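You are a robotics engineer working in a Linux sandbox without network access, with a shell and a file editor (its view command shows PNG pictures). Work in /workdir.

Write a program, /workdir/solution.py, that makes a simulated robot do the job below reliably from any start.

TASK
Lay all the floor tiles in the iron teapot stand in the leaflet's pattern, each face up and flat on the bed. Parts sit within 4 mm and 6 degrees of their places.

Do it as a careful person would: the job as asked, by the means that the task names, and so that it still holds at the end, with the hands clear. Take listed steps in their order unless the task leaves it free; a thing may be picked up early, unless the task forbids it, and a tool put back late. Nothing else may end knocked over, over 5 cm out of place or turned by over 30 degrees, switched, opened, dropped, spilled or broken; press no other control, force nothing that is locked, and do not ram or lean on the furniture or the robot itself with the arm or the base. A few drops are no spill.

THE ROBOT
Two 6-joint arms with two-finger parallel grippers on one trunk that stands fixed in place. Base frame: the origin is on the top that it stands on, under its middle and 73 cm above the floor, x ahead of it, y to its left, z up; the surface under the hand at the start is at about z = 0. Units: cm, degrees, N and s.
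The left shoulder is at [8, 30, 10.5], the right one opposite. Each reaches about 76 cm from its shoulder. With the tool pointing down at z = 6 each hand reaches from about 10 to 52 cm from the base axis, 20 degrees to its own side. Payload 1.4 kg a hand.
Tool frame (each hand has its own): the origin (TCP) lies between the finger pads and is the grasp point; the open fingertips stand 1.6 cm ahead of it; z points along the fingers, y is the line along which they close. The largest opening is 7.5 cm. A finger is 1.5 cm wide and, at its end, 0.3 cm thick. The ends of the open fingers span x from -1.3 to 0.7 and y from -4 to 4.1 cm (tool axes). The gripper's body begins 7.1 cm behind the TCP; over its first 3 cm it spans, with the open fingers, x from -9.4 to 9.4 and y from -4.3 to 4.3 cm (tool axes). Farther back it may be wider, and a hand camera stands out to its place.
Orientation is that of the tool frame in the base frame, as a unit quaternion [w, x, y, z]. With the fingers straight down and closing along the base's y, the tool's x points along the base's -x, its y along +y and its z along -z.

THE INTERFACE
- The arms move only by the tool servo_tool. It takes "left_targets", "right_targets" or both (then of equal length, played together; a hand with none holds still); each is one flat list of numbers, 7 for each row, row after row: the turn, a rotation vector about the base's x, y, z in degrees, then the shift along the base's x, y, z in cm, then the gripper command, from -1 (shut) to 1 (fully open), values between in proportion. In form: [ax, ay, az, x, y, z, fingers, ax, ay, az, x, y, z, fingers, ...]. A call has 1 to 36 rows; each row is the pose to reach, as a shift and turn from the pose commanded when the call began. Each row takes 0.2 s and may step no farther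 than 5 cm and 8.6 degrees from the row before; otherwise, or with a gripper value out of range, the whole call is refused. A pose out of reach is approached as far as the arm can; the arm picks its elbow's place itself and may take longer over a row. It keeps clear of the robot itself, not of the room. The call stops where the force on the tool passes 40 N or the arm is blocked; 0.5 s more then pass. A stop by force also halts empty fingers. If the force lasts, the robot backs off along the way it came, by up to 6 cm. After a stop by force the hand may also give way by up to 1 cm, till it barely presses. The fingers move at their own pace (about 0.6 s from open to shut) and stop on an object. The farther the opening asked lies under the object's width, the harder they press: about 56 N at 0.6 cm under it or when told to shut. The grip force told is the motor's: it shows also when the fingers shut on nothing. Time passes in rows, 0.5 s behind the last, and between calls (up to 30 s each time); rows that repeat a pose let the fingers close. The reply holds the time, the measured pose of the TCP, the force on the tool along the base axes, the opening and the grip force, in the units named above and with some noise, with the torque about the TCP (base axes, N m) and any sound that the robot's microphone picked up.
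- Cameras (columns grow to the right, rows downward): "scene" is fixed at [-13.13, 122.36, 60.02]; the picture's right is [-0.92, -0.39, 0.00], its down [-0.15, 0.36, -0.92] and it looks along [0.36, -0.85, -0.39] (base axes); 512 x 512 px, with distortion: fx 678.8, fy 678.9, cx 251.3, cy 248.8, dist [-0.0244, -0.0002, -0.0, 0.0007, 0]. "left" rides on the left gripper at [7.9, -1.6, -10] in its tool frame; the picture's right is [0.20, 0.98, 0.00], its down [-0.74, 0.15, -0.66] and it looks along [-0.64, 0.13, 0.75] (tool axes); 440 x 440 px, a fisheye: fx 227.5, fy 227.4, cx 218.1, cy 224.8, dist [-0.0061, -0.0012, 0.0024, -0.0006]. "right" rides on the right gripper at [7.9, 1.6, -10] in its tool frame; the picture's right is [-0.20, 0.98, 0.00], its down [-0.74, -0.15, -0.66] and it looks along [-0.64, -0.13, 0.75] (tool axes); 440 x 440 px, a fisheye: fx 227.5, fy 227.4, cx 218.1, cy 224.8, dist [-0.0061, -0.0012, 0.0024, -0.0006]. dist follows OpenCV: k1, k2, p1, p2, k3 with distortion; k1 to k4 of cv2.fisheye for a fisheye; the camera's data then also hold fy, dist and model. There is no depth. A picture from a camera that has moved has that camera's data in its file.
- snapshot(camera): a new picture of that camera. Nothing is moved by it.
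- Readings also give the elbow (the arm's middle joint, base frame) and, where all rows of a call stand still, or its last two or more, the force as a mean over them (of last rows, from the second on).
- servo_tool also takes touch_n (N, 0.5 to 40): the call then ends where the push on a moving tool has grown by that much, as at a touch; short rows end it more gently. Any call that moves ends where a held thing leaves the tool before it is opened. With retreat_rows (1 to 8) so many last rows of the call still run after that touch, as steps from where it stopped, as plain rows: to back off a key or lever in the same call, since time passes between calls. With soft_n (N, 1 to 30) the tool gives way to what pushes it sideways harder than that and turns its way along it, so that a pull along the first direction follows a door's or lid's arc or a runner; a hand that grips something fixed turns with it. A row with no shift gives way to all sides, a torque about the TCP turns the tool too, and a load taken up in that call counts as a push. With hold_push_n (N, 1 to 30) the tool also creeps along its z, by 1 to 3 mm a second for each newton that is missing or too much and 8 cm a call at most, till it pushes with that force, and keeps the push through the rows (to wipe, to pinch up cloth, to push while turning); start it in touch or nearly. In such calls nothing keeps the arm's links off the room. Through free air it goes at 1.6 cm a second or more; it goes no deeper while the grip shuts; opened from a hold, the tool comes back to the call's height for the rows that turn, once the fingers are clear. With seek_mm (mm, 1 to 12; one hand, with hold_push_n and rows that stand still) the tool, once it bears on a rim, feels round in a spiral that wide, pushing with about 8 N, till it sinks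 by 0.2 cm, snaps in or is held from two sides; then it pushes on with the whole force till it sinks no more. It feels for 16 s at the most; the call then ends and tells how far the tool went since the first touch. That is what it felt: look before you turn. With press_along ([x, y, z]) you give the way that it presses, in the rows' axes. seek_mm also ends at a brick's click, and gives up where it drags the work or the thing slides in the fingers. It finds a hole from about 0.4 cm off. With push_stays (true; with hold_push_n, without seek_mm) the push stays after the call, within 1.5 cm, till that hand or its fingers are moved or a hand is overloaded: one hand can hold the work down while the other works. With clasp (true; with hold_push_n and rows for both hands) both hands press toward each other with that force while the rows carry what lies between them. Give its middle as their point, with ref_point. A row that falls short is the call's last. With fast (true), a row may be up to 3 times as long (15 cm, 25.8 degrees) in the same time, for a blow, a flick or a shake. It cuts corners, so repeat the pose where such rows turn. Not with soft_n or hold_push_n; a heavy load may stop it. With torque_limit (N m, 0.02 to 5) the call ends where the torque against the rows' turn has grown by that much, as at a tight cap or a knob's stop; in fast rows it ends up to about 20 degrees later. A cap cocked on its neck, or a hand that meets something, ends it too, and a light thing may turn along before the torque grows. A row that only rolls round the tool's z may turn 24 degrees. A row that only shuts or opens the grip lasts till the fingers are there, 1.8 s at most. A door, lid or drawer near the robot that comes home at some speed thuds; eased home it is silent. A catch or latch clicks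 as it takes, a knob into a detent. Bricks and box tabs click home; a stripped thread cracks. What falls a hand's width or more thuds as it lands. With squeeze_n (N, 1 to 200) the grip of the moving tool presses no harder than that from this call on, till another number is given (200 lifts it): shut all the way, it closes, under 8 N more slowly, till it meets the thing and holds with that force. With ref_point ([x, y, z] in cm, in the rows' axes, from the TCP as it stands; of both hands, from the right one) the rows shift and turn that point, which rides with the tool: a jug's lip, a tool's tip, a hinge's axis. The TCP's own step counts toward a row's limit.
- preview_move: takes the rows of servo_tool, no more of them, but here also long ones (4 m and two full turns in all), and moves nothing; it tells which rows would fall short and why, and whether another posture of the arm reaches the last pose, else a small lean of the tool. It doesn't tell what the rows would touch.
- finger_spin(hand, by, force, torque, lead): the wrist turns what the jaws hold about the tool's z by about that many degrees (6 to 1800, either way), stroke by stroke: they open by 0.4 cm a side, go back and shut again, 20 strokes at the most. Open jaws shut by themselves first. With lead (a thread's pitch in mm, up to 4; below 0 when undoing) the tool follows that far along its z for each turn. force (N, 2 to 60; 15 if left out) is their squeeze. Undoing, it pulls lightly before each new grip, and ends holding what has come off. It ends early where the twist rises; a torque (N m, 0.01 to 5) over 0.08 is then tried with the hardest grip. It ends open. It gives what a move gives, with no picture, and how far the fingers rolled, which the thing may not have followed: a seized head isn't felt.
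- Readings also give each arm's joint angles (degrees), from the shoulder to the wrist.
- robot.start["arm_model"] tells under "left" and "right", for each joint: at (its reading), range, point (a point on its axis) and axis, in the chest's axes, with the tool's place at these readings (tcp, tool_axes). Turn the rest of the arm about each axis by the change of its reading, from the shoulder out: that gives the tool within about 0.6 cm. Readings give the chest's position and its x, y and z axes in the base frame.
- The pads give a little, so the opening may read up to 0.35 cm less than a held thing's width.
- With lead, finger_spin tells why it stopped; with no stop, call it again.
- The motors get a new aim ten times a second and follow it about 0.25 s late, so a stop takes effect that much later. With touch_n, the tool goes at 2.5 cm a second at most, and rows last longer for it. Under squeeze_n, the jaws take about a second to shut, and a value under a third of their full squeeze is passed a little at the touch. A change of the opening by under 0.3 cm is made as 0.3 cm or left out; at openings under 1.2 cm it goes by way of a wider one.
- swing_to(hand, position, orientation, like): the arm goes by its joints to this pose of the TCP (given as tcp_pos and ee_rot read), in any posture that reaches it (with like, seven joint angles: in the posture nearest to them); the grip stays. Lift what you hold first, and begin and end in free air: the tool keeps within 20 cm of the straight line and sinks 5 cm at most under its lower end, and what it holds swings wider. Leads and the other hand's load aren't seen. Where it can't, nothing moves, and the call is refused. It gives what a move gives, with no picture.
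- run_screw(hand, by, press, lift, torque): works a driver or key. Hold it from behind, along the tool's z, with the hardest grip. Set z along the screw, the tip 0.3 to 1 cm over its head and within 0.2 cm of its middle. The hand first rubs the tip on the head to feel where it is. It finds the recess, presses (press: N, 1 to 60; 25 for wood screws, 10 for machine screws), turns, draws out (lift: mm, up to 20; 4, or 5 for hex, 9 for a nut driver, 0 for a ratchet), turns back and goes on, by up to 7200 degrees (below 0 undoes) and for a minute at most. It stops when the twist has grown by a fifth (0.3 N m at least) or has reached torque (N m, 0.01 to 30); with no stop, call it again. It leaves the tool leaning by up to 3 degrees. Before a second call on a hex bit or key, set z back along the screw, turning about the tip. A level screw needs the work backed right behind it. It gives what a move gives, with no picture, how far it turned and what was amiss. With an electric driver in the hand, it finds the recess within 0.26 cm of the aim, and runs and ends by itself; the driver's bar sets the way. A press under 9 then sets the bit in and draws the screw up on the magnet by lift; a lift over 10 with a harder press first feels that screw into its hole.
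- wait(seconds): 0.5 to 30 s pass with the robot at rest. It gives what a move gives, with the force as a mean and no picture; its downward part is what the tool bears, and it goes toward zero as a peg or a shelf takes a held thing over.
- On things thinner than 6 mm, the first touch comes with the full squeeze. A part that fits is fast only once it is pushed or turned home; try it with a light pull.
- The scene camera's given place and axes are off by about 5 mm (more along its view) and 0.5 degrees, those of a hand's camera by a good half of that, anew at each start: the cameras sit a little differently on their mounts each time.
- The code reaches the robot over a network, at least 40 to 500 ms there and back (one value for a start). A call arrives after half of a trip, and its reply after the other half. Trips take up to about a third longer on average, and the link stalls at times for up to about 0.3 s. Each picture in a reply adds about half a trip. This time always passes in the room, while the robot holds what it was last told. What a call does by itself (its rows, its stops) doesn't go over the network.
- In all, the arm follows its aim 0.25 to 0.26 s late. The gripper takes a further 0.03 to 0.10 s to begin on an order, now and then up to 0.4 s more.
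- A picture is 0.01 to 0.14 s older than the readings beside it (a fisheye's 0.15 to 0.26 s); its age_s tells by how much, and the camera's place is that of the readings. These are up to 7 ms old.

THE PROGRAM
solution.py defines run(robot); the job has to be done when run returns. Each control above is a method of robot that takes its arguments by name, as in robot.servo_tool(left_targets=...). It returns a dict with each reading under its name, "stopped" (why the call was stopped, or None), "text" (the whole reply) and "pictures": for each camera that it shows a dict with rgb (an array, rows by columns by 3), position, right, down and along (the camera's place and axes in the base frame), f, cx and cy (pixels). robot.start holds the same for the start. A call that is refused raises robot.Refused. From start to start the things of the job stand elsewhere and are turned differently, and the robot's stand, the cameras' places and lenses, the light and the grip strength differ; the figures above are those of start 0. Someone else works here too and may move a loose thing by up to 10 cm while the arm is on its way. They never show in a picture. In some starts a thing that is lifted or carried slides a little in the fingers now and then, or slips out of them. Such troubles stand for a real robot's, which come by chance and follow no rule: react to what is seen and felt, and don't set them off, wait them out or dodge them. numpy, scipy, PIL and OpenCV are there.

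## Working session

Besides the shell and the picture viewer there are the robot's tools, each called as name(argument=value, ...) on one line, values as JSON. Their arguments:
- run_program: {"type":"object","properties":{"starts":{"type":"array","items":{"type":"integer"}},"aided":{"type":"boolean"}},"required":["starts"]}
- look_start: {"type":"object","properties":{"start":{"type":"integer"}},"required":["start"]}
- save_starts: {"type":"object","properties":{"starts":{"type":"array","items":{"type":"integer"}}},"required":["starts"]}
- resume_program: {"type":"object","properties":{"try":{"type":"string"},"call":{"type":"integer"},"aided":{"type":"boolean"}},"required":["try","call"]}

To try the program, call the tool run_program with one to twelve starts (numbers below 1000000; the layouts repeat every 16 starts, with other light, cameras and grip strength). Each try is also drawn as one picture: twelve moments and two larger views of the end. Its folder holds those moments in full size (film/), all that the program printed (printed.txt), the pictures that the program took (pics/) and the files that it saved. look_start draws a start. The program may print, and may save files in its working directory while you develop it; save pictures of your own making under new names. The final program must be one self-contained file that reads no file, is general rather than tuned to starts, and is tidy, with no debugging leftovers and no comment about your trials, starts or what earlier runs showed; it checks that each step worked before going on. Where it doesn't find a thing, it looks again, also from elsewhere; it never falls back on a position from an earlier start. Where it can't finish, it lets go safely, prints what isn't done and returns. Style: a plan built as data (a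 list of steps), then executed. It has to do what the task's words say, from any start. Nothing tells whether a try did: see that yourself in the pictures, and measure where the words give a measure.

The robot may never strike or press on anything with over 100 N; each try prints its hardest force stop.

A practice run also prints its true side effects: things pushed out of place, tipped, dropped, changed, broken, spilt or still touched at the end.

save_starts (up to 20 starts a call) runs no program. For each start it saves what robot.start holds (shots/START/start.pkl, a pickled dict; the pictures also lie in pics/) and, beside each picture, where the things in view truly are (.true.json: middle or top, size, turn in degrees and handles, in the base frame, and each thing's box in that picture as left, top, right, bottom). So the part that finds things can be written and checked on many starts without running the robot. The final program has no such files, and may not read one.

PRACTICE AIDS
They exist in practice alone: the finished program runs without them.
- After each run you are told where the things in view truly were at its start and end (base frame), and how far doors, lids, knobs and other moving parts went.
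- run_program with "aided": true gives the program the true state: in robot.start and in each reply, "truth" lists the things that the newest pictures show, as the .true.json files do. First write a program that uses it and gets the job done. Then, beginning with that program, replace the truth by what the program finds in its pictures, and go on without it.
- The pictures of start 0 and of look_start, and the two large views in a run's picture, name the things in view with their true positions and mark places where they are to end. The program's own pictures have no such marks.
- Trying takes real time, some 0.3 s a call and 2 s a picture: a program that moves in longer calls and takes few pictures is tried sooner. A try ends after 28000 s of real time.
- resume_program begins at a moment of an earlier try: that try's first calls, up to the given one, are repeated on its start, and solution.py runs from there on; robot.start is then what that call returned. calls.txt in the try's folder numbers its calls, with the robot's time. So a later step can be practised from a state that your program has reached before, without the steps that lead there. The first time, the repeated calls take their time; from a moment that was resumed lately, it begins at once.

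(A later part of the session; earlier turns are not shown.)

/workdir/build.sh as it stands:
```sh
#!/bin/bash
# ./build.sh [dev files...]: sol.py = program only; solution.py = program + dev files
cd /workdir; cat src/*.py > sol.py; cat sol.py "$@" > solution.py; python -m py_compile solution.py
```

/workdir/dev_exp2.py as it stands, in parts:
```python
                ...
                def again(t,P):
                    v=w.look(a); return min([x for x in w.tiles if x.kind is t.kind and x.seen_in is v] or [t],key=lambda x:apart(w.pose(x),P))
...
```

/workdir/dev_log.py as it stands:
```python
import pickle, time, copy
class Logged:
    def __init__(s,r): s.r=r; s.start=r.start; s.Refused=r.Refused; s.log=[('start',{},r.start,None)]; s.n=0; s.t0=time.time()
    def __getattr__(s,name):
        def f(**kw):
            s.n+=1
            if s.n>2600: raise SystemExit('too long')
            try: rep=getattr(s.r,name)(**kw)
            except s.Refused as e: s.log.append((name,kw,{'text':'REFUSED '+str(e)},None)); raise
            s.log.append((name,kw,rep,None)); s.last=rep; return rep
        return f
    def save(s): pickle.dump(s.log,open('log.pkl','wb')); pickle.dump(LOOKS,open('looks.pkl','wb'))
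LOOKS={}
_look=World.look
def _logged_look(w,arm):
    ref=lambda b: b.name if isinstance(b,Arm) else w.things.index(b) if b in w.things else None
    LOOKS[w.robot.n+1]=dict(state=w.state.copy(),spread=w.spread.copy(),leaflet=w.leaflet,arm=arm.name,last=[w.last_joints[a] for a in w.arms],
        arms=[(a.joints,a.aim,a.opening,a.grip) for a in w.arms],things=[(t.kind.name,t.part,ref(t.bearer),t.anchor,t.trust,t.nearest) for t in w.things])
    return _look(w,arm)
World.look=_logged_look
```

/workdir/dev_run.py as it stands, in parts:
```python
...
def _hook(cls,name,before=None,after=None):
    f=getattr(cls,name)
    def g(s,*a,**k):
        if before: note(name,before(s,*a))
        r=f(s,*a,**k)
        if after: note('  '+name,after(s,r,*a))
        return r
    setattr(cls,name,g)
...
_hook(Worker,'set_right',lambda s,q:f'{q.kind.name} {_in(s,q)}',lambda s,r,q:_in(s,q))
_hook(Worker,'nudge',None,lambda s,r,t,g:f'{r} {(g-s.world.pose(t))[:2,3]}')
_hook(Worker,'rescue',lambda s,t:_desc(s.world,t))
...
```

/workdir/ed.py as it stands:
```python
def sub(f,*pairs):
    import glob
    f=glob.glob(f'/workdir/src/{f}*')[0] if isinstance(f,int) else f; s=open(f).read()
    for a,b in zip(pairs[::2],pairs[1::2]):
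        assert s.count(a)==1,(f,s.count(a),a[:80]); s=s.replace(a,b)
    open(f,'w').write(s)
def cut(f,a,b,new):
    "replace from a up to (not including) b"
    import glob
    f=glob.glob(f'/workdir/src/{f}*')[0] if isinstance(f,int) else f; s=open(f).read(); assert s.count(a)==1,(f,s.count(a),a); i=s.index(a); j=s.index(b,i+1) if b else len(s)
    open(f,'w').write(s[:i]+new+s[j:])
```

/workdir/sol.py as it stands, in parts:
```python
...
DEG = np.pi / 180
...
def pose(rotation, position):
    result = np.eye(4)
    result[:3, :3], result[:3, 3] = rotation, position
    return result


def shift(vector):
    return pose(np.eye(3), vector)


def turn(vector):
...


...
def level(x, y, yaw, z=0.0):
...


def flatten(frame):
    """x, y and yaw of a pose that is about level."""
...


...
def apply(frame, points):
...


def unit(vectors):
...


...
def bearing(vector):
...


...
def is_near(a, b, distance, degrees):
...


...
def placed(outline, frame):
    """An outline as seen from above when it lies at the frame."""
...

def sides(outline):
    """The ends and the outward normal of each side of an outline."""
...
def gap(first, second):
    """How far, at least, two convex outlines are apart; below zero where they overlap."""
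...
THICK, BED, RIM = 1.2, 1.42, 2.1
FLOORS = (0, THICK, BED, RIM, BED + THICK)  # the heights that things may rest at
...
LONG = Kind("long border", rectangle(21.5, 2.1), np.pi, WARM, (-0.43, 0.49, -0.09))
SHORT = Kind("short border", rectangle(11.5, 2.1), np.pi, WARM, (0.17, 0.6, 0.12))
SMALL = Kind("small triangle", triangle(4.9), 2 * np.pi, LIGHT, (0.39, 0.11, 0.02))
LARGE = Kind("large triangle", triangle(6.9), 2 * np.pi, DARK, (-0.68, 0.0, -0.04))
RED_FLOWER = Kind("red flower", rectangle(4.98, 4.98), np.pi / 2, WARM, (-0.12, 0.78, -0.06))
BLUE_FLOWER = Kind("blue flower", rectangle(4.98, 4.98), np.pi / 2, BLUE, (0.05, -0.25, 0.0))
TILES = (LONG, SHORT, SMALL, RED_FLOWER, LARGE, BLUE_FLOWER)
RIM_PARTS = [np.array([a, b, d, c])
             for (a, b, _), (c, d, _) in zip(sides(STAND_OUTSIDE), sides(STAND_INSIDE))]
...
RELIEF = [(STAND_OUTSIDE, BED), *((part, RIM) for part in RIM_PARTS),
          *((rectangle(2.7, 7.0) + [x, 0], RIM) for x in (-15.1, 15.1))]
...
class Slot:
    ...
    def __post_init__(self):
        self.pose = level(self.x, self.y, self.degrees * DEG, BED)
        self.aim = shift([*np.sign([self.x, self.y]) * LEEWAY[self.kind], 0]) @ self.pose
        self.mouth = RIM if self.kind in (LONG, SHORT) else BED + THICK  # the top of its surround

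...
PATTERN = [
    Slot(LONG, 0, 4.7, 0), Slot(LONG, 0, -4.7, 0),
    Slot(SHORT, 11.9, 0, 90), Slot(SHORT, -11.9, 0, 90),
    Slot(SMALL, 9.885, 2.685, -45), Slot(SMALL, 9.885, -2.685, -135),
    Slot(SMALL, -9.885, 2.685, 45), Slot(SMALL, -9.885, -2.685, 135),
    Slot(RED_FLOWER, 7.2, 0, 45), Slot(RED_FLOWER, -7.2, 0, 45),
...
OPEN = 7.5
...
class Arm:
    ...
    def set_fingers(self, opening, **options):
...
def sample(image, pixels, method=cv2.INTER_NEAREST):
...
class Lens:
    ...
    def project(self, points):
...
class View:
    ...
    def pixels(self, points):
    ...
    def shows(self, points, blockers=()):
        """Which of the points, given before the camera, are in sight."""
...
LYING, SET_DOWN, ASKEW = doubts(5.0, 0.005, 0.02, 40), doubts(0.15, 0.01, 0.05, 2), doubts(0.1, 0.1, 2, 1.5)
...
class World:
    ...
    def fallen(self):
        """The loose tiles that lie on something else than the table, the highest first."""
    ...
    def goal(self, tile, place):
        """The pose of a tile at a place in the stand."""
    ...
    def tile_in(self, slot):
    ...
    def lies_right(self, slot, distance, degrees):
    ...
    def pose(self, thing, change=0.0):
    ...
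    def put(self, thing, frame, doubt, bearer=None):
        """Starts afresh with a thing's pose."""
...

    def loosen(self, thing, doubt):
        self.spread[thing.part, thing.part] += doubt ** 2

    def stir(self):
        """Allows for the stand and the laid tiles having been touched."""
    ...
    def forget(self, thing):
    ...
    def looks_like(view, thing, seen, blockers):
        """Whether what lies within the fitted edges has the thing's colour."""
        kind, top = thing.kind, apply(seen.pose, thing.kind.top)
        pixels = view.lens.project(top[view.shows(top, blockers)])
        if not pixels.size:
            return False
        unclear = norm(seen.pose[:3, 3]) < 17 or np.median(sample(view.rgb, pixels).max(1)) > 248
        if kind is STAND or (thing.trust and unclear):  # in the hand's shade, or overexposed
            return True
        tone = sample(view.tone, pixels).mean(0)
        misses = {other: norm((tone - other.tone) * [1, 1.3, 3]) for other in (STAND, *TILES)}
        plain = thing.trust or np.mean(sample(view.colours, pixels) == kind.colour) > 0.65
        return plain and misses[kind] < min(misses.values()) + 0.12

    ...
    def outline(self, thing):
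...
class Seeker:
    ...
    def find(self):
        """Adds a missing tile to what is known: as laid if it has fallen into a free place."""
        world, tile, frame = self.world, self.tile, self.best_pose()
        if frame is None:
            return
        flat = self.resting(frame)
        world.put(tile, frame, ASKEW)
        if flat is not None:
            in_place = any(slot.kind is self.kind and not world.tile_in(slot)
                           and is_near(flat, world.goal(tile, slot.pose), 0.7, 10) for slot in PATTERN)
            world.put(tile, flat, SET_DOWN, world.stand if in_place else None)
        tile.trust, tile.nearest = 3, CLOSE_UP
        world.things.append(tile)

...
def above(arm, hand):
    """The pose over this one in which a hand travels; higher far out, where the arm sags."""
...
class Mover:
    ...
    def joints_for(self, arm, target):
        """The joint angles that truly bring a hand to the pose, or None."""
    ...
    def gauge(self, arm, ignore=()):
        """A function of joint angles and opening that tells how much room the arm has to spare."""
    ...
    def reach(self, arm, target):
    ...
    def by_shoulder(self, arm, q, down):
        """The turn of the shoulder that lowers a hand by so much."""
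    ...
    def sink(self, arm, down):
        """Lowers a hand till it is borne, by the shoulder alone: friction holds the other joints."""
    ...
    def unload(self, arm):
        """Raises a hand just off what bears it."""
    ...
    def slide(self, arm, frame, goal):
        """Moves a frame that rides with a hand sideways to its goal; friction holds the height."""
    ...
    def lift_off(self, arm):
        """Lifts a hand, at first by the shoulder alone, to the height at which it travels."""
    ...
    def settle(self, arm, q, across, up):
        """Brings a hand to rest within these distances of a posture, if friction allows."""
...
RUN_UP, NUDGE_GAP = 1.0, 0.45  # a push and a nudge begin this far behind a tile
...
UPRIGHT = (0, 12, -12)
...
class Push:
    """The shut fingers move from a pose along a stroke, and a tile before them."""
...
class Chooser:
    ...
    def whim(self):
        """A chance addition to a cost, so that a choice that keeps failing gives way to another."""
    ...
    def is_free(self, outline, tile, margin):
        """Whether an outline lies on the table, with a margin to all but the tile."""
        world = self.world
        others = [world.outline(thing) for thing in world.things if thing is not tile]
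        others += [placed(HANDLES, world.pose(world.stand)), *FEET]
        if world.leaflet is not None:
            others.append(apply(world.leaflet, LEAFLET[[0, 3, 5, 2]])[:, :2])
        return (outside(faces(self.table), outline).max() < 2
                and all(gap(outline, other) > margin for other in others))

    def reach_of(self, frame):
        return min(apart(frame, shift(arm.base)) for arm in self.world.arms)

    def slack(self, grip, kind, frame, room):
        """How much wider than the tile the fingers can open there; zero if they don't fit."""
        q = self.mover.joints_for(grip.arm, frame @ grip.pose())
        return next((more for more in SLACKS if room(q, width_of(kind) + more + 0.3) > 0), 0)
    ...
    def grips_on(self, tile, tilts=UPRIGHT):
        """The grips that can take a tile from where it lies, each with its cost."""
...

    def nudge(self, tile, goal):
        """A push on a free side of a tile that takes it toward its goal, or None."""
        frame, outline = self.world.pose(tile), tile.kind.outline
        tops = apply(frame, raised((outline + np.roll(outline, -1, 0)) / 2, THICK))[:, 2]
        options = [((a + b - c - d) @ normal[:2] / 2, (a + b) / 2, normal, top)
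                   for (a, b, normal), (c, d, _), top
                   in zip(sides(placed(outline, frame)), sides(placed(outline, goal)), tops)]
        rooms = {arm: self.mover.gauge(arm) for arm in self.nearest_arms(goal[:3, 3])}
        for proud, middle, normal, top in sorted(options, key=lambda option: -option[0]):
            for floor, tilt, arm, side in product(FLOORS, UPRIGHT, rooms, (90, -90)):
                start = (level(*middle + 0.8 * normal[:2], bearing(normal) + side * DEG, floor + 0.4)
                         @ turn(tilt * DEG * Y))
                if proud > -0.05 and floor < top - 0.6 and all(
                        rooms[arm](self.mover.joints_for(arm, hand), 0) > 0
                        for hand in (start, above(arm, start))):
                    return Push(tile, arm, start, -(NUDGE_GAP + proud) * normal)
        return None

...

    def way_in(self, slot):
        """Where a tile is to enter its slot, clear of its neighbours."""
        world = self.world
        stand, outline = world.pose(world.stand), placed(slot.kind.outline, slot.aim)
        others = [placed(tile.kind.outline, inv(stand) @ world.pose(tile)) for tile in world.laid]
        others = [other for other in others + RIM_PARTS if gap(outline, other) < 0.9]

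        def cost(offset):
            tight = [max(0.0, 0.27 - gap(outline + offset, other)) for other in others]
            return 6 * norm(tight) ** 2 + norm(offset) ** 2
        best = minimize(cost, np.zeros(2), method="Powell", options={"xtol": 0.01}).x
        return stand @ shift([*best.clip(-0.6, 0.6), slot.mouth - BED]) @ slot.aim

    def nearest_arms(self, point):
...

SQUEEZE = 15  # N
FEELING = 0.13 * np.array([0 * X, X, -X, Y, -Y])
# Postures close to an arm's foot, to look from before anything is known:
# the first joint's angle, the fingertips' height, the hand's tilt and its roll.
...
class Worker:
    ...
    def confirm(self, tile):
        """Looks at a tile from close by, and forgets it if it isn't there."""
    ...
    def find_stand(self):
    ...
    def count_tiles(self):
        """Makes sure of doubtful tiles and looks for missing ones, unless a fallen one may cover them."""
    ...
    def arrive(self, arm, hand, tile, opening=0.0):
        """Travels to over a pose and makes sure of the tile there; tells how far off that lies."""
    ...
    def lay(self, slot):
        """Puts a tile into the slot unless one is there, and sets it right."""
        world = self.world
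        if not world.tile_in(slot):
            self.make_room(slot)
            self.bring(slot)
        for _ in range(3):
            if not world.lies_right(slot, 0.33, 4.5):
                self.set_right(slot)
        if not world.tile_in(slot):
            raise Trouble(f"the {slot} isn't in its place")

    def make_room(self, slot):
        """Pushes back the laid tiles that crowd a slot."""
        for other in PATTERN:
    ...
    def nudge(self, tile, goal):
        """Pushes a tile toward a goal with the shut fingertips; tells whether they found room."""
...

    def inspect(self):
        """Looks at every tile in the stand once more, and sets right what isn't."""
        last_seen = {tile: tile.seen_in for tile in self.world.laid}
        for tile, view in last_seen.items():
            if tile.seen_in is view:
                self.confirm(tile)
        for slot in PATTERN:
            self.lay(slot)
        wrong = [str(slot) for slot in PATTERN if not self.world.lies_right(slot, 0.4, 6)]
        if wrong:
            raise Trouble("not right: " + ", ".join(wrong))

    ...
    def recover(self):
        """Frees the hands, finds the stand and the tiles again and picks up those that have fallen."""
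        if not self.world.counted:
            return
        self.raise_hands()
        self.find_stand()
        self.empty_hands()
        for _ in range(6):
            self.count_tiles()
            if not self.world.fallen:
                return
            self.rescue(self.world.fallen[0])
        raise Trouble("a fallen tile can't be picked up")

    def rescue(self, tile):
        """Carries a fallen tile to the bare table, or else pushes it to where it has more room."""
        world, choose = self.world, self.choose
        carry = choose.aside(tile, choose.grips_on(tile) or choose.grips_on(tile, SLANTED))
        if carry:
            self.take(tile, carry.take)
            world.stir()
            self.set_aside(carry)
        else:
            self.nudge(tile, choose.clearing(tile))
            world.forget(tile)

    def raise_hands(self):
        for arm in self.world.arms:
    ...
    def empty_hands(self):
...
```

```bash
cd /workdir && python3 - <<'E'
from ed import *
cut(70,'    def nudge(self, tile, goal):','    def way_in(','''    def nudge(self, tile, wishes):
        """The first wish, a length to push by and a side of the tile, that has room as a push; or None."""
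        frame = self.world.pose(tile)
        rooms = {arm: self.mover.gauge(arm) for arm in self.nearest_arms(frame[:3, 3])}
        for length, (a, b, normal) in wishes:
            middle, normal = apply(frame, np.r_[(a + b) / 2, THICK]), unit(frame[:3, :3] @ normal * [1, 1, 0])
            for floor, tilt, arm, side in product(FLOORS, UPRIGHT, rooms, (90, -90)):
                start = (level(*(middle + 0.8 * normal)[:2], bearing(normal) + side * DEG, floor + 0.4)
                         @ turn(tilt * DEG * Y))
                if floor < middle[2] - 0.6 and all(rooms[arm](self.mover.joints_for(arm, hand), 0) > 0
                                                   for hand in (start, above(arm, start))):
                    return Push(tile, arm, start, -(NUDGE_GAP + length) * normal)
        return None

    def toward(self, tile, goal):
        """A nudge that takes a tile toward its goal, or None."""
        ends = sides(placed(tile.kind.outline, inv(self.world.pose(tile)) @ goal))
        wishes = [((a + b - c - d) @ normal[:2] / 2, (a, b, normal))
                  for (a, b, normal), (c, d, _) in zip(sides(tile.kind.outline), ends)]
        return self.nudge(tile, sorted((wish for wish in wishes if wish[0] > -0.05), key=lambda wish: -wish[0]))

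    def clearing(self, tile):
        """The nudge that gives a fallen tile the most room, or None."""
        world = self.world
        others = [world.outline(other) for other in world.tiles if other is not tile]
        others += [placed(part, world.pose(world.stand)) for part, top in RELIEF if top > BED]

        def cost(wish):
            length, (_, _, normal) = wish
            there = placed(tile.kind.outline, world.pose(tile) @ shift((0.15 - length) * normal))
            return 0.1 * (length + self.whim()) - min(1.2, *(gap(there, other) for other in others))
        return self.nudge(tile, sorted(product(np.arange(0.3, 3, 0.2), sides(tile.kind.outline)), key=cost))

''')
cut(80,'    def nudge(self, tile, goal):','    def inspect(','''    def nudge(self, push):
        """Pushes a tile by a measured length with the shut fingertips."""
        world, mover, arm, tile = self.world, self.mover, push.arm, push.tile
        arm.set_fingers(0, squeeze_n=SQUEEZE)
        q = mover.reach(arm, self.arrive(arm, push.start, tile) @ push.start)
        mover.settle(arm, q - mover.by_shoulder(arm, q, 1.7), 0.07, 0.3)
        mover.sink(arm, 1.7)
        mover.unload(arm)
        mover.slide(arm, world.hand(arm), level(*flatten(shift(push.stroke) @ push.start)))
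        mover.lift_off(arm)
        arm.set_fingers(OPEN)
        world.stir()
        pushed = shift(push.stroke - NUDGE_GAP * unit(push.stroke)) @ world.pose(tile)
        world.put(tile, pushed, 1.3 * SET_DOWN, tile.bearer)

    def set_right(self, slot):
        tile = self.world.tile_in(slot)
        push = tile and self.choose.toward(tile, self.world.goal(tile, slot.aim))
        if push:
            self.nudge(push)
            self.confirm(tile)

''')
sub(80,'''        else:
            self.nudge(tile, choose.clearing(tile))
            world.forget(tile)
''','''            return
        push = choose.clearing(tile)
        if push:
            self.nudge(push)
        world.forget(tile)
''','''                self.set_right(slot)
        if not world.tile_in(slot):
''','''                self.set_right(slot)
        tile = world.tile_in(slot)
        if tile and not world.lies_right(slot, *TOLERANCE) and self.choose.grips_on(tile):
            world.unlay(tile)
        if not world.tile_in(slot):
''','self.world.lies_right(slot, 0.4, 6)','self.world.lies_right(slot, *TOLERANCE)',
'SQUEEZE = 15  # N\n','SQUEEZE = 15  # N\nTOLERANCE = 0.4, 6  # cm and degrees\n',
'''        if not self.world.counted:
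            return
        self.raise_hands()
        self.find_stand()
        self.empty_hands()
        for _ in range(6):
            self.count_tiles()
            if not self.world.fallen:
                return
            self.rescue(self.world.fallen[0])
''','''        world = self.world
        if not world.counted:
            return
        self.raise_hands()
        self.find_stand()
        self.empty_hands()
        for stray in set(world.laid) - set(map(world.tile_in, PATTERN)):
            world.unlay(stray)
        for _ in range(6):
            self.count_tiles()
            if not world.fallen:
                return
            self.rescue(world.fallen[0])
''')
sub(50,'''    def loosen(self, thing, doubt):''','''    def unlay(self, tile):
        """Counts a tile in the stand as loose again."""
        self.put(tile, self.pose(tile), SET_DOWN)

    def loosen(self, thing, doubt):''',
'''        if not pixels.size:
            return False
''','''        ends = apply(seen.pose, np.array([-X, X]) * (kind.outline.max() - 0.3) + THICK * Z)
        pale = view.shows(ends, blockers) & (sample(view.tone, view.lens.project(ends))[:, 1] < 0.1)
        if not pixels.size or (kind in BORDERS and isinstance(thing.bearer, Thing) and pale.any()):
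            return False
''')
sub(20,'TILES = (LONG, SHORT, SMALL, RED_FLOWER, LARGE, BLUE_FLOWER)\n','BORDERS = (LONG, SHORT)\nTILES = (*BORDERS, SMALL, RED_FLOWER, LARGE, BLUE_FLOWER)\n','self.kind in (LONG, SHORT)','self.kind in BORDERS')
sub(55,'''            in_place = any(slot.kind is self.kind and not world.tile_in(slot)
                           and is_near(flat, world.goal(tile, slot.pose), 0.7, 10) for slot in PATTERN)
''','''            in_place = any(is_near(flat, world.goal(tile, slot.pose), 1.5, 60 / self.kind.radius)
                           for slot in PATTERN if slot.kind is self.kind and not world.tile_in(slot))
''')
sub('dev_run.py','''_hook(Worker,'nudge',None,lambda s,r,t,g:f'{r} {(g-s.world.pose(t))[:2,3]}')''','''_hook(Worker,'nudge',None,lambda s,r,p:f'True {p.stroke}')''')
E
./build.sh dev_log.py dev_run.py; python3 -c "import sol"; grep -h "DROP" runs/019_start7[579]/trace.txt runs/019_start66/trace.txt | tail -0; for s in 75 77 79 66; do grep "DROP" runs/019_start$s/trace.txt | tail -1 | cut -c1-150; done; grep -l "left the tool" runs/01[0-8]*/trace.txt | wc -l; ls -d runs/01[0-8]* | wc -l; grep -h "left the tool" runs/01[0-8]*/trace.txt | cut -c1-70
```

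```text
 107 !! lay the long border at (0, -4.7): FORCED DROP way long border [ 39.2 -15.2  88.4]
1147 !! lay the large triangle at (-3.6, 1.82): FORCED DROP way large triangle [ 40.49 -27.69 -22.07]
 882 !! lay the large triangle at (3.6, -1.82): FORCED DROP way large triangle [ 36.96  16.86 111.35]
 980 !! lay the red flower at (7.2, 0): FORCED DROP way red flower [31.87 34.67  4.27]
5
36
 132 !! lay the long border at (0, -4.7): the right arm stopped: stopp
 622 !! lay the large triangle at (3.6, -1.82): the right arm stopped:
  60 !! fetch the far tiles: the right arm stopped: stopped in row 5 (
 195 !! lay the long border at (0, 4.7): the right arm stopped: stoppe
 173 !! take the hands away: the right arm stopped: stopped in row 17 
```

```bash
cd /workdir && ./build.sh dev_log.py dev_run.py && cp -r src src_020
```

```text
(no output)
```

run_program(starts=[80,81,82,83,84,85,86,87,88,89,90,92])

```text
start 80: the program ran to its end; ended at 2046 s after 810 calls; force stops 0; side effects: none; picture: runs/020_start80/film.png
truly, at the start (base frame, cm): iron teapot stand middle [32.5, 5.0, 1.1], turned -90.0 degrees; long border tile middle [47.0, 3.3, 0.6], turned -95.0 degrees; long border tile middle [22.8, 4.3, 0.6], turned 91.0 degrees; short border tile middle [42.1, 31.9, 0.6], turned 90.0 degrees; short border tile middle [15.3, -22.4, 0.6], turned -167.0 degrees; small triangle tile middle [34.4, 34.1, 0.6], turned -115.0 degrees; small triangle tile middle [37.7, 45.8, 0.6], turned -105.0 degrees; small triangle tile middle [46.8, -23.1, 0.6], turned -51.0 degrees; small triangle tile middle [30.0, -33.7, 0.6], turned 24.0 degrees; large triangle tile middle [48.4, 37.7, 0.6], turned 133.0 degrees; large triangle tile middle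 [20.6, 42.1, 0.6], turned 152.0 degrees; large triangle tile middle [45.4, -14.9, 0.6], turned 143.0 degrees; large triangle tile middle [33.2, -23.1, 0.6], turned 99.0 degrees; flower tile middle [13.1, 8.7, 0.6], turned -108.0 degrees; flower tile middle [14.0, -6.2, 0.6], turned -127.0 degrees; flower tile middle [46.4, 49.3, 0.6], turned -11.0 degrees
truly, at the end (base frame, cm): iron teapot stand middle [32.5, 5.0, 1.1], turned -90.0 degrees; long border tile middle [37.3, 4.9, 2.0], turned -90.0 degrees; long border tile middle [27.7, 5.2, 2.0], turned 90.0 degrees; short border tile middle [32.4, 17.0, 2.0], turned 0.0 degrees; short border tile middle [32.4, -7.0, 2.0], turned -180.0 degrees; small triangle tile middle [29.7, 15.0, 2.0], turned 45.0 degrees; small triangle tile middle [35.2, 14.9, 2.0], turned -45.0 degrees; small triangle tile middle [35.2, -4.9, 2.0], turned -135.0 degrees; small triangle tile middle [29.7, -5.0, 2.0], turned 135.0 degrees; large triangle tile middle [34.5, 1.3, 2.0], turned 90.0 degrees; large triangle tile middle [34.5, 8.6, 2.0], turned 90.0 degrees; large triangle tile middle [30.5, 1.3, 2.0], turned -90.0 degrees; large triangle tile middle [30.6, 8.7, 2.0], turned -90.0 degrees; flower tile middle [32.4, 12.3, 2.0], turned -135.0 degrees; flower tile middle [32.6, -2.2, 2.0], turned -44.0 degrees; flower tile middle [32.4, 5.0, 2.0], turned 135.0 degrees
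103 lay the long border at (0, -4.7): the left hand doesn't get to its place
559 lay the large triangle at (3.6, 1.82): a large triangle doesn't lie as it was last seen
real 2238 cpu 171

start 81: the simulator could not run this start; take another

start 82: the program ran to its end; ended at 4140 s after 2375 calls; force stops 0; side effects: none; picture: runs/020_start82/film.png
truly, at the start (base frame, cm): iron teapot stand middle [42.0, 17.2, 1.1], turned -134.0 degrees; long border tile middle [55.2, 15.5, 0.6], turned -135.0 degrees; long border tile middle [32.0, 22.4, 0.6], turned 44.0 degrees; short border tile middle [44.2, 40.3, 0.6], turned -42.0 degrees; short border tile middle [28.7, -21.6, 0.6], turned -156.0 degrees; small triangle tile middle [59.3, 37.5, 0.6], turned 122.0 degrees; small triangle tile middle [79.0, 23.8, 0.6], turned 122.0 degrees; small triangle tile middle [18.0, -21.3, 0.6], turned 29.0 degrees; small triangle tile middle [17.2, 1.6, 0.6], turned -150.0 degrees; large triangle tile middle [49.4, 60.0, 0.6], turned 17.0 degrees; large triangle tile middle [34.0, 47.0, 0.6], turned 15.0 degrees; large triangle tile middle [18.3, 25.6, 0.6], turned 147.0 degrees; large triangle tile middle [0.1, 15.1, 0.6], turned 72.0 degrees; flower tile middle [77.4, 42.2, 0.6], turned 115.0 degrees; flower tile middle [22.6, -5.1, 0.6], turned -62.0 degrees; flower tile middle [70.2, 35.7, 0.6], turned 119.0 degrees
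truly, at the end (base frame, cm): iron teapot stand middle [42.0, 17.2, 1.1], turned -134.0 degrees; long border tile middle [55.2, 15.5, 0.6], turned -135.0 degrees; long border tile middle [32.0, 22.4, 0.6], turned 44.0 degrees; short border tile middle [44.2, 40.3, 0.6], turned -42.0 degrees; short border tile middle [28.7, -21.6, 0.6], turned -156.0 degrees; small triangle tile middle [40.9, 35.3, 0.6], turned 93.0 degrees; small triangle tile middle [18.0, -21.3, 0.6], turned 29.0 degrees; small triangle tile middle [17.2, 1.6, 0.6], turned -150.0 degrees; large triangle tile middle [35.5, 40.2, 0.6], turned 17.0 degrees; large triangle tile middle [18.3, 25.6, 0.6], turned 147.0 degrees; large triangle tile middle [0.1, 15.1, 0.6], turned 72.0 degrees; flower tile middle [22.6, -5.1, 0.6], turned -62.0 degrees; flower tile middle [33.0, 32.6, 0.6], turned 113.0 degrees
397 fetch the far tiles: not found: small triangle
501 fetch the far tiles: not found: small triangle
605 fetch the far tiles: not found: small triangle
709 fetch the far tiles: not found: small triangle
813 fetch the far tiles: not found: small triangle
2373 Not done: fetch the far tiles; lay the long border at (0, 4.7); lay the long border at (0, -4.7); lay the shor
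real 3414 cpu 435

start 83: the program ran to its end; ended at 2527 s after 1047 calls; force stops 0; side effects: none; picture: runs/020_start83/film.png
truly, at the start (base frame, cm): iron teapot stand middle [40.0, -14.8, 1.1], turned -39.0 degrees; long border tile middle [53.2, -10.4, 0.6], turned -45.0 degrees; long border tile middle [34.6, -39.3, 0.6], turned -163.0 degrees; short border tile middle [16.0, -18.0, 0.6], turned 153.0 degrees; short border tile middle [59.7, -42.5, 0.6], turned -153.0 degrees; small triangle tile middle [8.0, 5.4, 0.6], turned 70.0 degrees; small triangle tile middle [15.2, 2.6, 0.6], turned -27.0 degrees; small triangle tile middle [67.3, -35.1, 0.6], turned 128.0 degrees; small triangle tile middle [68.8, -46.5, 0.6], turned -110.0 degrees; large triangle tile middle [29.5, 6.5, 0.6], turned -132.0 degrees; large triangle tile middle [30.5, -26.0, 0.6], turned -88.0 degrees; large triangle tile middle [75.8, -22.0, 0.6], turned -39.0 degrees; large triangle tile middle [64.0, -28.0, 0.6], turned 12.0 degrees; flower tile middle [36.6, 17.2, 0.6], turned -44.0 degrees; flower tile middle [42.9, -49.6, 0.6], turned -128.0 degrees; tile leaflet middle [60.1, 0.8, 13.3], turned -45.0 degrees
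truly, at the end (base frame, cm): iron teapot stand middle [40.0, -14.8, 1.1], turned -39.0 degrees; long border tile middle [43.0, -11.1, 2.0], turned 141.0 degrees; long border tile middle [36.9, -18.5, 2.0], turned 141.0 degrees; short border tile middle [49.3, -22.4, 2.0], turned -129.0 degrees; short border tile middle [30.7, -7.3, 2.0], turned -129.0 degrees; small triangle tile middle [49.6, -19.0, 2.0], turned -84.0 degrees; small triangle tile middle [30.6, -10.8, 2.0], turned 95.0 degrees; small triangle tile middle [45.9, -23.2, 2.0], turned -173.0 degrees; small triangle tile middle [34.0, -6.3, 2.0], turned 6.0 degrees; large triangle tile middle [44.1, -15.6, 2.0], turned 141.0 degrees; large triangle tile middle [38.2, -10.8, 2.0], turned 141.0 degrees; large triangle tile middle [35.9, -14.1, 2.0], turned -39.0 degrees; large triangle tile middle [41.6, -18.8, 2.0], turned -39.0 degrees; flower tile middle [45.5, -19.4, 2.0], turned 96.0 degrees; flower tile middle [34.3, -10.3, 2.0], turned -174.0 degrees; flower tile middle [39.9, -14.9, 2.0], turned 5.0 degrees
real 2508 cpu 213

start 84: the program ran to its end; ended at 2149 s after 1084 calls; force stops 0; side effects: none; picture: runs/020_start84/film.png
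truly, at the start (base frame, cm): iron teapot stand middle [39.9, -21.1, 1.1], turned -45.0 degrees; long border tile middle [49.0, -15.6, 0.6], turned 139.0 degrees; long border tile middle [35.7, -49.0, 0.6], turned -29.0 degrees; short border tile middle [24.2, 10.5, 0.6], turned -170.0 degrees; short border tile middle [57.6, -41.3, 0.6], turned 100.0 degrees; small triangle tile middle [20.3, -27.3, 0.6], turned -173.0 degrees; small triangle tile middle [21.8, -0.5, 0.6], turned -156.0 degrees; small triangle tile middle [46.4, -46.8, 0.6], turned -70.0 degrees; small triangle tile middle [32.5, -31.0, 0.6], turned 88.0 degrees; large triangle tile middle [13.2, -22.9, 0.6], turned -153.0 degrees; large triangle tile middle [7.1, -10.4, 0.6], turned 20.0 degrees; large triangle tile middle [73.7, -32.4, 0.6], turned -28.0 degrees; large triangle tile middle [51.8, -51.9, 0.6], turned 12.0 degrees; flower tile middle [36.0, 8.8, 0.6], turned 115.0 degrees; flower tile middle [38.0, -37.5, 0.6], turned -14.0 degrees; flower tile middle [9.0, 3.2, 0.6], turned 147.0 degrees
truly, at the end (base frame, cm): iron teapot stand middle [39.9, -21.1, 1.1], turned -45.0 degrees; long border tile middle [43.3, -17.8, 2.0], turned -45.0 degrees; long border tile middle [36.4, -24.4, 2.0], turned -45.0 degrees; short border tile middle [48.3, -29.7, 2.0], turned -135.0 degrees; short border tile middle [31.4, -12.6, 2.0], turned 45.0 degrees; small triangle tile middle [49.0, -26.2, 2.0], turned -90.0 degrees; small triangle tile middle [45.0, -30.2, 2.0], turned -179.0 degrees; small triangle tile middle [34.8, -11.9, 2.0], turned 0.0 degrees; small triangle tile middle [31.0, -15.9, 2.0], turned 89.0 degrees; large triangle tile middle [43.8, -22.2, 2.0], turned 135.0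 degrees; large triangle tile middle [35.9, -19.9, 2.0], turned -45.0 degrees; large triangle tile middle [41.1, -25.0, 2.0], turned -45.0 degrees; large triangle tile middle [38.6, -17.2, 2.0], turned 135.0 degrees; flower tile middle [44.9, -26.3, 2.0], turned 180.0 degrees; flower tile middle [34.7, -16.0, 2.0], turned -90.0 degrees; flower tile middle [39.9, -21.1, 2.0], turned 90.0 degrees
256 lay the long border at (0, -4.7): a long border isn't to be seen where it lay
266 lay the long border at (0, -4.7): a long border isn't to be seen where it lay
276 lay the long border at (0, -4.7): a long border isn't to be seen where it lay
292 lay the long border at (0, -4.7): the fingers missed a long border
303 lay the long border at (0, -4.7): a long border isn't to be seen where it lay
1082 Not done: check the whole pattern
real 2308 cpu 233

start 85: the program ran to its end; ended at 2022 s after 896 calls; force stops 0; side effects: none; picture: runs/020_start85/film.png
truly, at the start (base frame, cm): iron teapot stand middle [28.9, -34.5, 1.1], turned -88.0 degrees; long border tile middle [42.6, -39.0, 0.6], turned -70.0 degrees; long border tile middle [18.2, -25.3, 0.6], turned -92.0 degrees; short border tile middle [10.9, -4.2, 0.6], turned 69.0 degrees; short border tile middle [45.5, -72.2, 0.6], turned 91.0 degrees; small triangle tile middle [9.2, -15.5, 0.6], turned -132.0 degrees; small triangle tile middle [23.0, -1.6, 0.6], turned 97.0 degrees; small triangle tile middle [23.1, -57.6, 0.6], turned 104.0 degrees; small triangle tile middle [55.5, -65.3, 0.6], turned 104.0 degrees; large triangle tile middle [35.9, -10.9, 0.6], turned 129.0 degrees; large triangle tile middle [43.8, 0.1, 0.6], turned 7.0 degrees; large triangle tile middle [44.7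, -54.3, 0.6], turned 14.0 degrees; large triangle tile middle [22.1, -69.8, 0.6], turned -107.0 degrees; flower tile middle [50.1, -6.8, 0.6], turned 92.0 degrees; flower tile middle [10.2, -45.8, 0.6], turned -79.0 degrees; flower tile middle [30.5, 3.4, 0.6], turned -60.0 degrees
truly, at the end (base frame, cm): iron teapot stand middle [28.9, -34.5, 1.1], turned -88.0 degrees; long border tile middle [24.1, -34.7, 2.0], turned 92.0 degrees; long border tile middle [33.7, -34.2, 2.0], turned -88.0 degrees; short border tile middle [28.3, -22.5, 2.0], turned 2.0 degrees; short border tile middle [29.4, -46.5, 2.0], turned -178.0 degrees; small triangle tile middle [31.3, -24.3, 2.0], turned -43.0 degrees; small triangle tile middle [25.7, -24.6, 2.0], turned 47.0 degrees; small triangle tile middle [26.6, -44.5, 2.0], turned 136.0 degrees; small triangle tile middle [32.2, -44.4, 2.0], turned -133.0 degrees; large triangle tile middle [26.8, -30.8, 2.0], turned -88.0 degrees; large triangle tile middle [31.1, -38.0, 2.0], turned 92.0 degrees; large triangle tile middle [27.1, -38.1, 2.0], turned -87.0 degrees; large triangle tile middle [30.7, -30.8, 2.0], turned 92.0 degrees; flower tile middle [29.1, -41.7, 2.0], turned 47.0 degrees; flower tile middle [28.6, -27.2, 2.0], turned 47.0 degrees; flower tile middle [28.9, -34.4, 2.0], turned -133.0 degrees
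493 lay the red flower at (7.2, 0): a red flower isn't to be seen where it lay
573 lay the red flower at (-7.2, 0): the right hand doesn't get to its place
real 2161 cpu 186

start 86: the program ran to its end; ended at 3631 s after 1923 calls; force stops 0; side effects: none; picture: runs/020_start86/film.png
truly, at the start (base frame, cm): iron teapot stand middle [32.5, -15.0, 1.1], turned -90.0 degrees; long border tile middle [45.2, -11.5, 0.6], turned -83.0 degrees; long border tile middle [21.1, -16.4, 0.6], turned -101.0 degrees; short border tile middle [28.0, 12.1, 0.6], turned 36.0 degrees; short border tile middle [56.0, -48.7, 0.6], turned 152.0 degrees; small triangle tile middle [16.5, 8.4, 0.6], turned 85.0 degrees; small triangle tile middle [40.0, 4.9, 0.6], turned 160.0 degrees; small triangle tile middle [42.2, -42.2, 0.6], turned 91.0 degrees; small triangle tile middle [17.2, -37.9, 0.6], turned -88.0 degrees; large triangle tile middle [47.2, 13.3, 0.6], turned -114.0 degrees; large triangle tile middle [6.6, 15.9, 0.6], turned 152.0 degrees; large triangle tile middle [52.0, -40.1, 0.6], turned 4.0 degrees; large triangle tile middle [35.4, -42.8, 0.6], turned -93.0 degrees; flower tile middle [9.5, -4.9, 0.6], turned -90.0 degrees; flower tile middle [44.2, -28.1, 0.6], turned -152.0 degrees; flower tile middle [39.1, 29.2, 0.6], turned -139.0 degrees
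truly, at the end (base frame, cm): iron teapot stand middle [31.8, -12.0, 1.1], turned -90.0 degrees; long border tile middle [45.2, -11.5, 0.6], turned -83.0 degrees; long border tile middle [29.7, -12.2, 2.0], turned -93.0 degrees; short border tile middle [28.0, 12.1, 0.6], turned 36.0 degrees; short border tile middle [29.6, -39.3, 0.6], turned -118.0 degrees; small triangle tile middle [40.0, 4.9, 0.6], turned 160.0 degrees; small triangle tile middle [42.2, -42.2, 0.6], turned 91.0 degrees; small triangle tile middle [17.2, -37.9, 0.6], turned -88.0 degrees; large triangle tile middle [47.2, 13.3, 0.6], turned -114.0 degrees; large triangle tile middle [6.6, 15.9, 0.6], turned 152.0 degrees; large triangle tile middle [39.6, -37.1, 0.6], turned 34.0 degrees; large triangle tile middle [35.4, -42.8, 0.6], turned -93.0 degrees; flower tile middle [9.5, -4.9, 0.6], turned -90.0 degrees; flower tile middle [44.2, -28.1, 0.6], turned -152.0 degrees; flower tile middle [39.1, 29.2, 0.6], turned -139.0 degrees
123 lay the long border at (0, 4.7): the right arm stopped: stopped in row 5 (right hand): the held thing left the
245 lay the long border at (0, 4.7): not found: long border
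367 lay the long border at (0, 4.7): not found: long border
485 lay the long border at (0, 4.7): not found: long border
607 lay the long border at (0, 4.7): not found: long border
1921 Not done: lay the long border at (0, 4.7); lay the long border at (0, -4.7); lay the short border at (11.9, 0)
real 3045 cpu 435

start 87: the program crashed; ended at 5038 s after 2600 calls; force stops 0; side effects: none; picture: runs/020_start87/film.png
truly, at the start (base frame, cm): iron teapot stand middle [39.9, -22.7, 1.1], turned -45.0 degrees; long border tile middle [45.3, -13.7, 0.6], turned -41.0 degrees; long border tile middle [37.1, -35.7, 0.6], turned -53.0 degrees; short border tile middle [10.4, -9.8, 0.6], turned 53.0 degrees; short border tile middle [60.4, -43.1, 0.6], turned -80.0 degrees; small triangle tile middle [30.1, -0.4, 0.6], turned 14.0 degrees; small triangle tile middle [19.0, -14.3, 0.6], turned 106.0 degrees; small triangle tile middle [55.0, -56.2, 0.6], turned 56.0 degrees; small triangle tile middle [35.3, -50.9, 0.6], turned 94.0 degrees; large triangle tile middle [32.2, 12.5, 0.6], turned 150.0 degrees; large triangle tile middle [23.1, -35.3, 0.6], turned -76.0 degrees; large triangle tile middle [48.2, -49.4, 0.6], turned 0.0 degrees; large triangle tile middle [45.8, -63.1, 0.6], turned 39.0 degrees; flower tile middle [23.9, -8.7, 0.6], turned -152.0 degrees; flower tile middle [69.8, -35.5, 0.6], turned -157.0 degrees; flower tile middle [12.0, 3.0, 0.6], turned 154.0 degrees
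truly, at the end (base frame, cm): iron teapot stand middle [45.9, -27.4, 1.1], turned -44.0 degrees; long border tile middle [49.2, -24.0, 2.0], turned -44.0 degrees; long border tile middle [42.7, -30.8, 2.0], turned -44.0 degrees; short border tile middle [37.4, -19.0, 2.0], turned 47.0 degrees; short border tile middle [29.0, -33.5, 0.6], turned 62.0 degrees; small triangle tile middle [30.1, -0.4, 0.6], turned 14.0 degrees; small triangle tile middle [19.0, -14.3, 0.6], turned 106.0 degrees; small triangle tile middle [44.1, -53.7, 0.6], turned 70.0 degrees; small triangle tile middle [35.3, -50.9, 0.6], turned 94.0 degrees; large triangle tile middle [32.2, 12.5, 0.6], turned 150.0 degrees; large triangle tile middle [23.1, -35.3, 0.6], turned -76.0 degrees; large triangle tile middle [48.2, -49.4, 0.6], turned 0.0 degrees; large triangle tile middle [36.3, -43.7, 0.6], turned -106.0 degrees; flower tile middle [23.9, -8.7, 0.6], turned -152.0 degrees; flower tile middle [27.0, -18.7, 0.6], turned -99.0 degrees; flower tile middle [12.0, 3.0, 0.6], turned 154.0 degrees
212 fetch the far tiles: a red flower isn't to be seen where it lay
226 fetch the far tiles: a red flower isn't to be seen where it lay
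240 fetch the far tiles: a red flower isn't to be seen where it lay
366 lay the long border at (0, -4.7): the stand isn't where it was
627 lay the short border at (-11.9, 0): the right arm stopped: stopped in row 6 (right hand): the held thing left 
real 4293 cpu 303
too long

start 88: the program ran to its end; ended at 2614 s after 1200 calls; force stops 0; side effects: none; picture: runs/020_start88/film.png
truly, at the start (base frame, cm): iron teapot stand middle [32.5, -35.0, 1.1], turned -90.0 degrees; long border tile middle [44.2, -38.4, 0.6], turned -86.0 degrees; long border tile middle [6.6, -44.7, 0.6], turned 4.0 degrees; short border tile middle [34.3, -12.8, 0.6], turned -34.0 degrees; short border tile middle [36.6, -73.7, 0.6], turned 149.0 degrees; small triangle tile middle [20.7, -15.2, 0.6], turned -113.0 degrees; small triangle tile middle [35.8, 0.6, 0.6], turned 51.0 degrees; small triangle tile middle [43.4, -56.3, 0.6], turned -153.0 degrees; small triangle tile middle [19.9, -51.4, 0.6], turned -172.0 degrees; large triangle tile middle [51.5, -2.3, 0.6], turned -98.0 degrees; large triangle tile middle [26.7, -2.1, 0.6], turned 156.0 degrees; large triangle tile middle [23.3, -63.0, 0.6], turned 49.0 degrees; large triangle tile middle [8.8, -68.9, 0.6], turned -138.0 degrees; flower tile middle [18.8, -28.0, 0.6], turned -64.0 degrees; flower tile middle [18.3, -37.3, 0.6], turned -146.0 degrees; flower tile middle [22.8, 9.8, 0.6], turned -90.0 degrees
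truly, at the end (base frame, cm): iron teapot stand middle [32.5, -35.0, 1.1], turned -90.0 degrees; long border tile middle [27.7, -35.0, 2.0], turned -90.0 degrees; long border tile middle [37.3, -34.9, 2.0], turned 90.0 degrees; short border tile middle [32.5, -47.0, 2.0], turned 0.0 degrees; short border tile middle [32.5, -23.0, 2.0], turned 180.0 degrees; small triangle tile middle [29.8, -44.8, 2.0], turned 134.0 degrees; small triangle tile middle [35.4, -24.9, 2.0], turned -45.0 degrees; small triangle tile middle [35.4, -45.1, 2.0], turned -135.0 degrees; small triangle tile middle [29.8, -24.9, 2.0], turned 45.0 degrees; large triangle tile middle [30.7, -31.3, 2.0], turned -90.0 degrees; large triangle tile middle [34.5, -31.0, 2.0], turned 90.0 degrees; large triangle tile middle [30.5, -38.9, 2.0], turned -90.0 degrees; large triangle tile middle [34.5, -38.6, 2.0], turned 90.0 degrees; flower tile middle [32.4, -42.2, 2.0], turned -135.0 degrees; flower tile middle [32.5, -27.8, 2.0], turned -135.0 degrees; flower tile middle [32.3, -35.0, 2.0], turned -135.0 degrees
87 fetch the far tiles: a large triangle isn't to be seen where it lay
101 fetch the far tiles: a large triangle isn't to be seen where it lay
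115 fetch the far tiles: a large triangle isn't to be seen where it lay
241 lay the long border at (0, -4.7): the right hand can't come down to a long border
269 lay the long border at (0, -4.7): the right hand can't come down to a long border
real 2697 cpu 286

start 89: the program ran to its end; ended at 2304 s after 1057 calls; force stops 0; side effects: none; picture: runs/020_start89/film.png
truly, at the start (base frame, cm): iron teapot stand middle [35.6, -23.7, 1.1], turned -80.0 degrees; long border tile middle [48.2, -38.0, 0.6], turned 90.0 degrees; long border tile middle [20.5, -25.4, 0.6], turned -86.0 degrees; short border tile middle [45.7, 15.7, 0.6], turned 161.0 degrees; short border tile middle [35.6, -51.8, 0.6], turned -89.0 degrees; small triangle tile middle [49.6, 4.4, 0.6], turned 91.0 degrees; small triangle tile middle [24.9, -67.0, 0.6], turned 142.0 degrees; small triangle tile middle [13.1, -23.4, 0.6], turned -130.0 degrees; large triangle tile middle [14.4, -4.2, 0.6], turned -127.0 degrees; large triangle tile middle [22.9, -52.6, 0.6], turned -166.0 degrees; large triangle tile middle [41.8, -57.3, 0.6], turned -90.0 degrees; flower tile middle [27.9, 14.4, 0.6], turned 20.0 degrees; flower tile middle [12.2, -41.7, 0.6], turned -157.0 degrees; flower tile middle [0.6, -17.1, 0.6], turned -33.0 degrees; tile leaflet middle [61.9, -20.9, 13.3], turned -92.0 degrees
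truly, at the end (base frame, cm): iron teapot stand middle [35.6, -23.7, 1.1], turned -80.0 degrees; long border tile middle [30.9, -24.4, 2.0], turned 100.0 degrees; long border tile middle [40.3, -23.0, 2.0], turned -81.0 degrees; short border tile middle [37.5, -35.5, 2.0], turned 10.0 degrees; short border tile middle [33.5, -11.8, 2.0], turned 10.0 degrees; small triangle tile middle [34.7, -34.0, 2.0], turned 146.0 degrees; small triangle tile middle [31.3, -14.3, 2.0], turned 55.0 degrees; small triangle tile middle [36.7, -13.3, 2.0], turned -35.0 degrees; small triangle tile middle [39.9, -33.0, 2.0], turned -124.0 degrees; large triangle tile middle [37.0, -19.7, 2.0], turned 99.0 degrees; large triangle tile middle [33.2, -20.3, 2.0], turned -80.0 degrees; large triangle tile middle [34.4, -27.6, 2.0], turned -81.0 degrees; large triangle tile middle [38.2, -26.9, 2.0], turned 99.0 degrees; flower tile middle [34.4, -16.5, 2.0], turned -35.0 degrees; flower tile middle [36.7, -30.9, 2.0], turned -34.0 degrees; flower tile middle [35.5, -23.7, 2.0], turned -126.0 degrees
420 lay the small triangle at (-9.885, -2.685): the left hand can't come down to a small triangle
432 lay the small triangle at (-9.885, -2.685): the left hand can't come down to a small triangle
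444 lay the small triangle at (-9.885, -2.685): the left hand can't come down to a small triangle
456 lay the small triangle at (-9.885, -2.685): the left hand can't come down to a small triangle
467 lay the small triangle at (-9.885, -2.685): the left hand can't come down to a small triangle
real 2413 cpu 263

start 90: the program ran to its end; ended at 2236 s after 973 calls; force stops 0; side effects: none; picture: runs/020_start90/film.png
truly, at the start (base frame, cm): iron teapot stand middle [31.5, -37.5, 1.1], turned -89.0 degrees; long border tile middle [45.7, -28.5, 0.6], turned 94.0 degrees; long border tile middle [20.2, -39.1, 0.6], turned -87.0 degrees; short border tile middle [12.1, 0.4, 0.6], turned -36.0 degrees; short border tile middle [9.1, -48.2, 0.6], turned 108.0 degrees; small triangle tile middle [15.0, -35.8, 0.6], turned -76.0 degrees; small triangle tile middle [47.2, -11.9, 0.6], turned 63.0 degrees; small triangle tile middle [30.7, -67.9, 0.6], turned 29.0 degrees; small triangle tile middle [29.7, -59.6, 0.6], turned 9.0 degrees; large triangle tile middle [29.1, -11.0, 0.6], turned 65.0 degrees; large triangle tile middle [27.0, 12.4, 0.6], turned -164.0 degrees; large triangle tile middle [52.3, -59.7, 0.6], turned -117.0 degrees; large triangle tile middle [18.6, -64.4, 0.6], turned 60.0 degrees; flower tile middle [8.7, -15.6, 0.6], turned -142.0 degrees; flower tile middle [40.8, -61.8, 0.6], turned 149.0 degrees; flower tile middle [35.4, 6.0, 0.6], turned -72.0 degrees
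truly, at the end (base frame, cm): iron teapot stand middle [31.5, -37.5, 1.1], turned -89.0 degrees; long border tile middle [36.3, -37.5, 2.0], turned -89.0 degrees; long border tile middle [26.7, -37.7, 2.0], turned -89.0 degrees; short border tile middle [31.7, -49.5, 2.0], turned 1.0 degrees; short border tile middle [31.3, -25.5, 2.0], turned -179.0 degrees; small triangle tile middle [28.9, -47.5, 2.0], turned 136.0 degrees; small triangle tile middle [34.5, -47.5, 2.0], turned -134.0 degrees; small triangle tile middle [34.1, -27.4, 2.0], turned -44.0 degrees; small triangle tile middle [28.5, -27.7, 2.0], turned 46.0 degrees; large triangle tile middle [29.5, -41.2, 2.0], turned -89.0 degrees; large triangle tile middle [33.5, -41.1, 2.0], turned 91.0 degrees; large triangle tile middle [33.4, -34.0, 2.0], turned 91.0 degrees; large triangle tile middle [29.5, -33.9, 2.0], turned -89.0 degrees; flower tile middle [31.3, -30.3, 2.0], turned 136.0 degrees; flower tile middle [31.5, -44.8, 2.0], turned -44.0 degrees; flower tile middle [31.4, -37.5, 2.0], turned -44.0 degrees
335 lay the small triangle at (9.885, -2.685): the right arm stopped: stopped in row 6 (right hand): the held thin
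517 lay the red flower at (7.2, 0): the right arm stopped: stopped in row 6 (right hand): the held thing left the 
537 lay the red flower at (7.2, 0): a red flower doesn't lie where it was set down
671 lay the large triangle at (3.6, 1.82): a large triangle doesn't lie as it was last seen
852 lay the large triangle at (-3.6, -1.82): a large triangle has slipped in the fingers
real 2316 cpu 196

start 92: the program ran to its end; ended at 2113 s after 1098 calls; force stops 0; side effects: none; picture: runs/020_start92/film.png
truly, at the start (base frame, cm): iron teapot stand middle [33.4, -6.0, 1.1], turned -91.0 degrees; long border tile middle [44.3, -4.6, 0.6], turned -92.0 degrees; long border tile middle [21.5, -12.9, 0.6], turned -87.0 degrees; short border tile middle [31.9, 18.8, 0.6], turned -1.0 degrees; short border tile middle [40.5, -31.2, 0.6], turned -114.0 degrees; small triangle tile middle [14.9, 3.3, 0.6], turned 104.0 degrees; small triangle tile middle [23.0, 37.5, 0.6], turned 3.0 degrees; small triangle tile middle [16.0, -16.8, 0.6], turned -100.0 degrees; small triangle tile middle [8.4, -0.6, 0.6], turned 46.0 degrees; large triangle tile middle [51.5, 26.5, 0.6], turned 137.0 degrees; large triangle tile middle [0.0, 20.6, 0.6], turned 116.0 degrees; large triangle tile middle [36.1, -47.3, 0.6], turned -168.0 degrees; large triangle tile middle [32.2, -36.0, 0.6], turned 92.0 degrees; flower tile middle [51.7, 13.5, 0.6], turned 146.0 degrees; flower tile middle [20.9, -30.8, 0.6], turned 111.0 degrees; flower tile middle [36.3, 35.1, 0.6], turned 49.0 degrees
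truly, at the end (base frame, cm): iron teapot stand middle [33.4, -6.0, 1.1], turned -91.0 degrees; long border tile middle [38.2, -6.0, 2.0], turned -91.0 degrees; long border tile middle [28.7, -6.0, 2.0], turned -91.0 degrees; short border tile middle [33.5, 6.0, 2.0], turned -1.0 degrees; short border tile middle [33.3, -18.0, 2.0], turned 179.0 degrees; small triangle tile middle [36.1, -16.0, 2.0], turned -137.0 degrees; small triangle tile middle [30.7, 3.9, 2.0], turned 44.0 degrees; small triangle tile middle [36.4, 4.0, 2.0], turned -46.0 degrees; small triangle tile middle [30.6, -15.9, 2.0], turned 134.0 degrees; large triangle tile middle [35.5, -2.3, 2.0], turned 89.0 degrees; large triangle tile middle [35.4, -9.6, 2.0], turned 89.0 degrees; large triangle tile middle [31.4, -9.6, 2.0], turned -90.0 degrees; large triangle tile middle [31.6, -2.3, 2.0], turned -91.0 degrees; flower tile middle [33.4, -13.3, 2.0], turned -136.0 degrees; flower tile middle [33.5, 1.3, 2.0], turned -46.0 degrees; flower tile middle [33.4, -6.0, 2.0], turned -137.0 degrees
144 lay the long border at (0, -4.7): it doesn't go in
861 lay the large triangle at (-3.6, -1.82): the left arm has no free way
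902 lay the large triangle at (-3.6, -1.82): the right hand can't come down to a large triangle
967 lay the large triangle at (-3.6, -1.82): the right arm has no free way
real 2318 cpu 291
```

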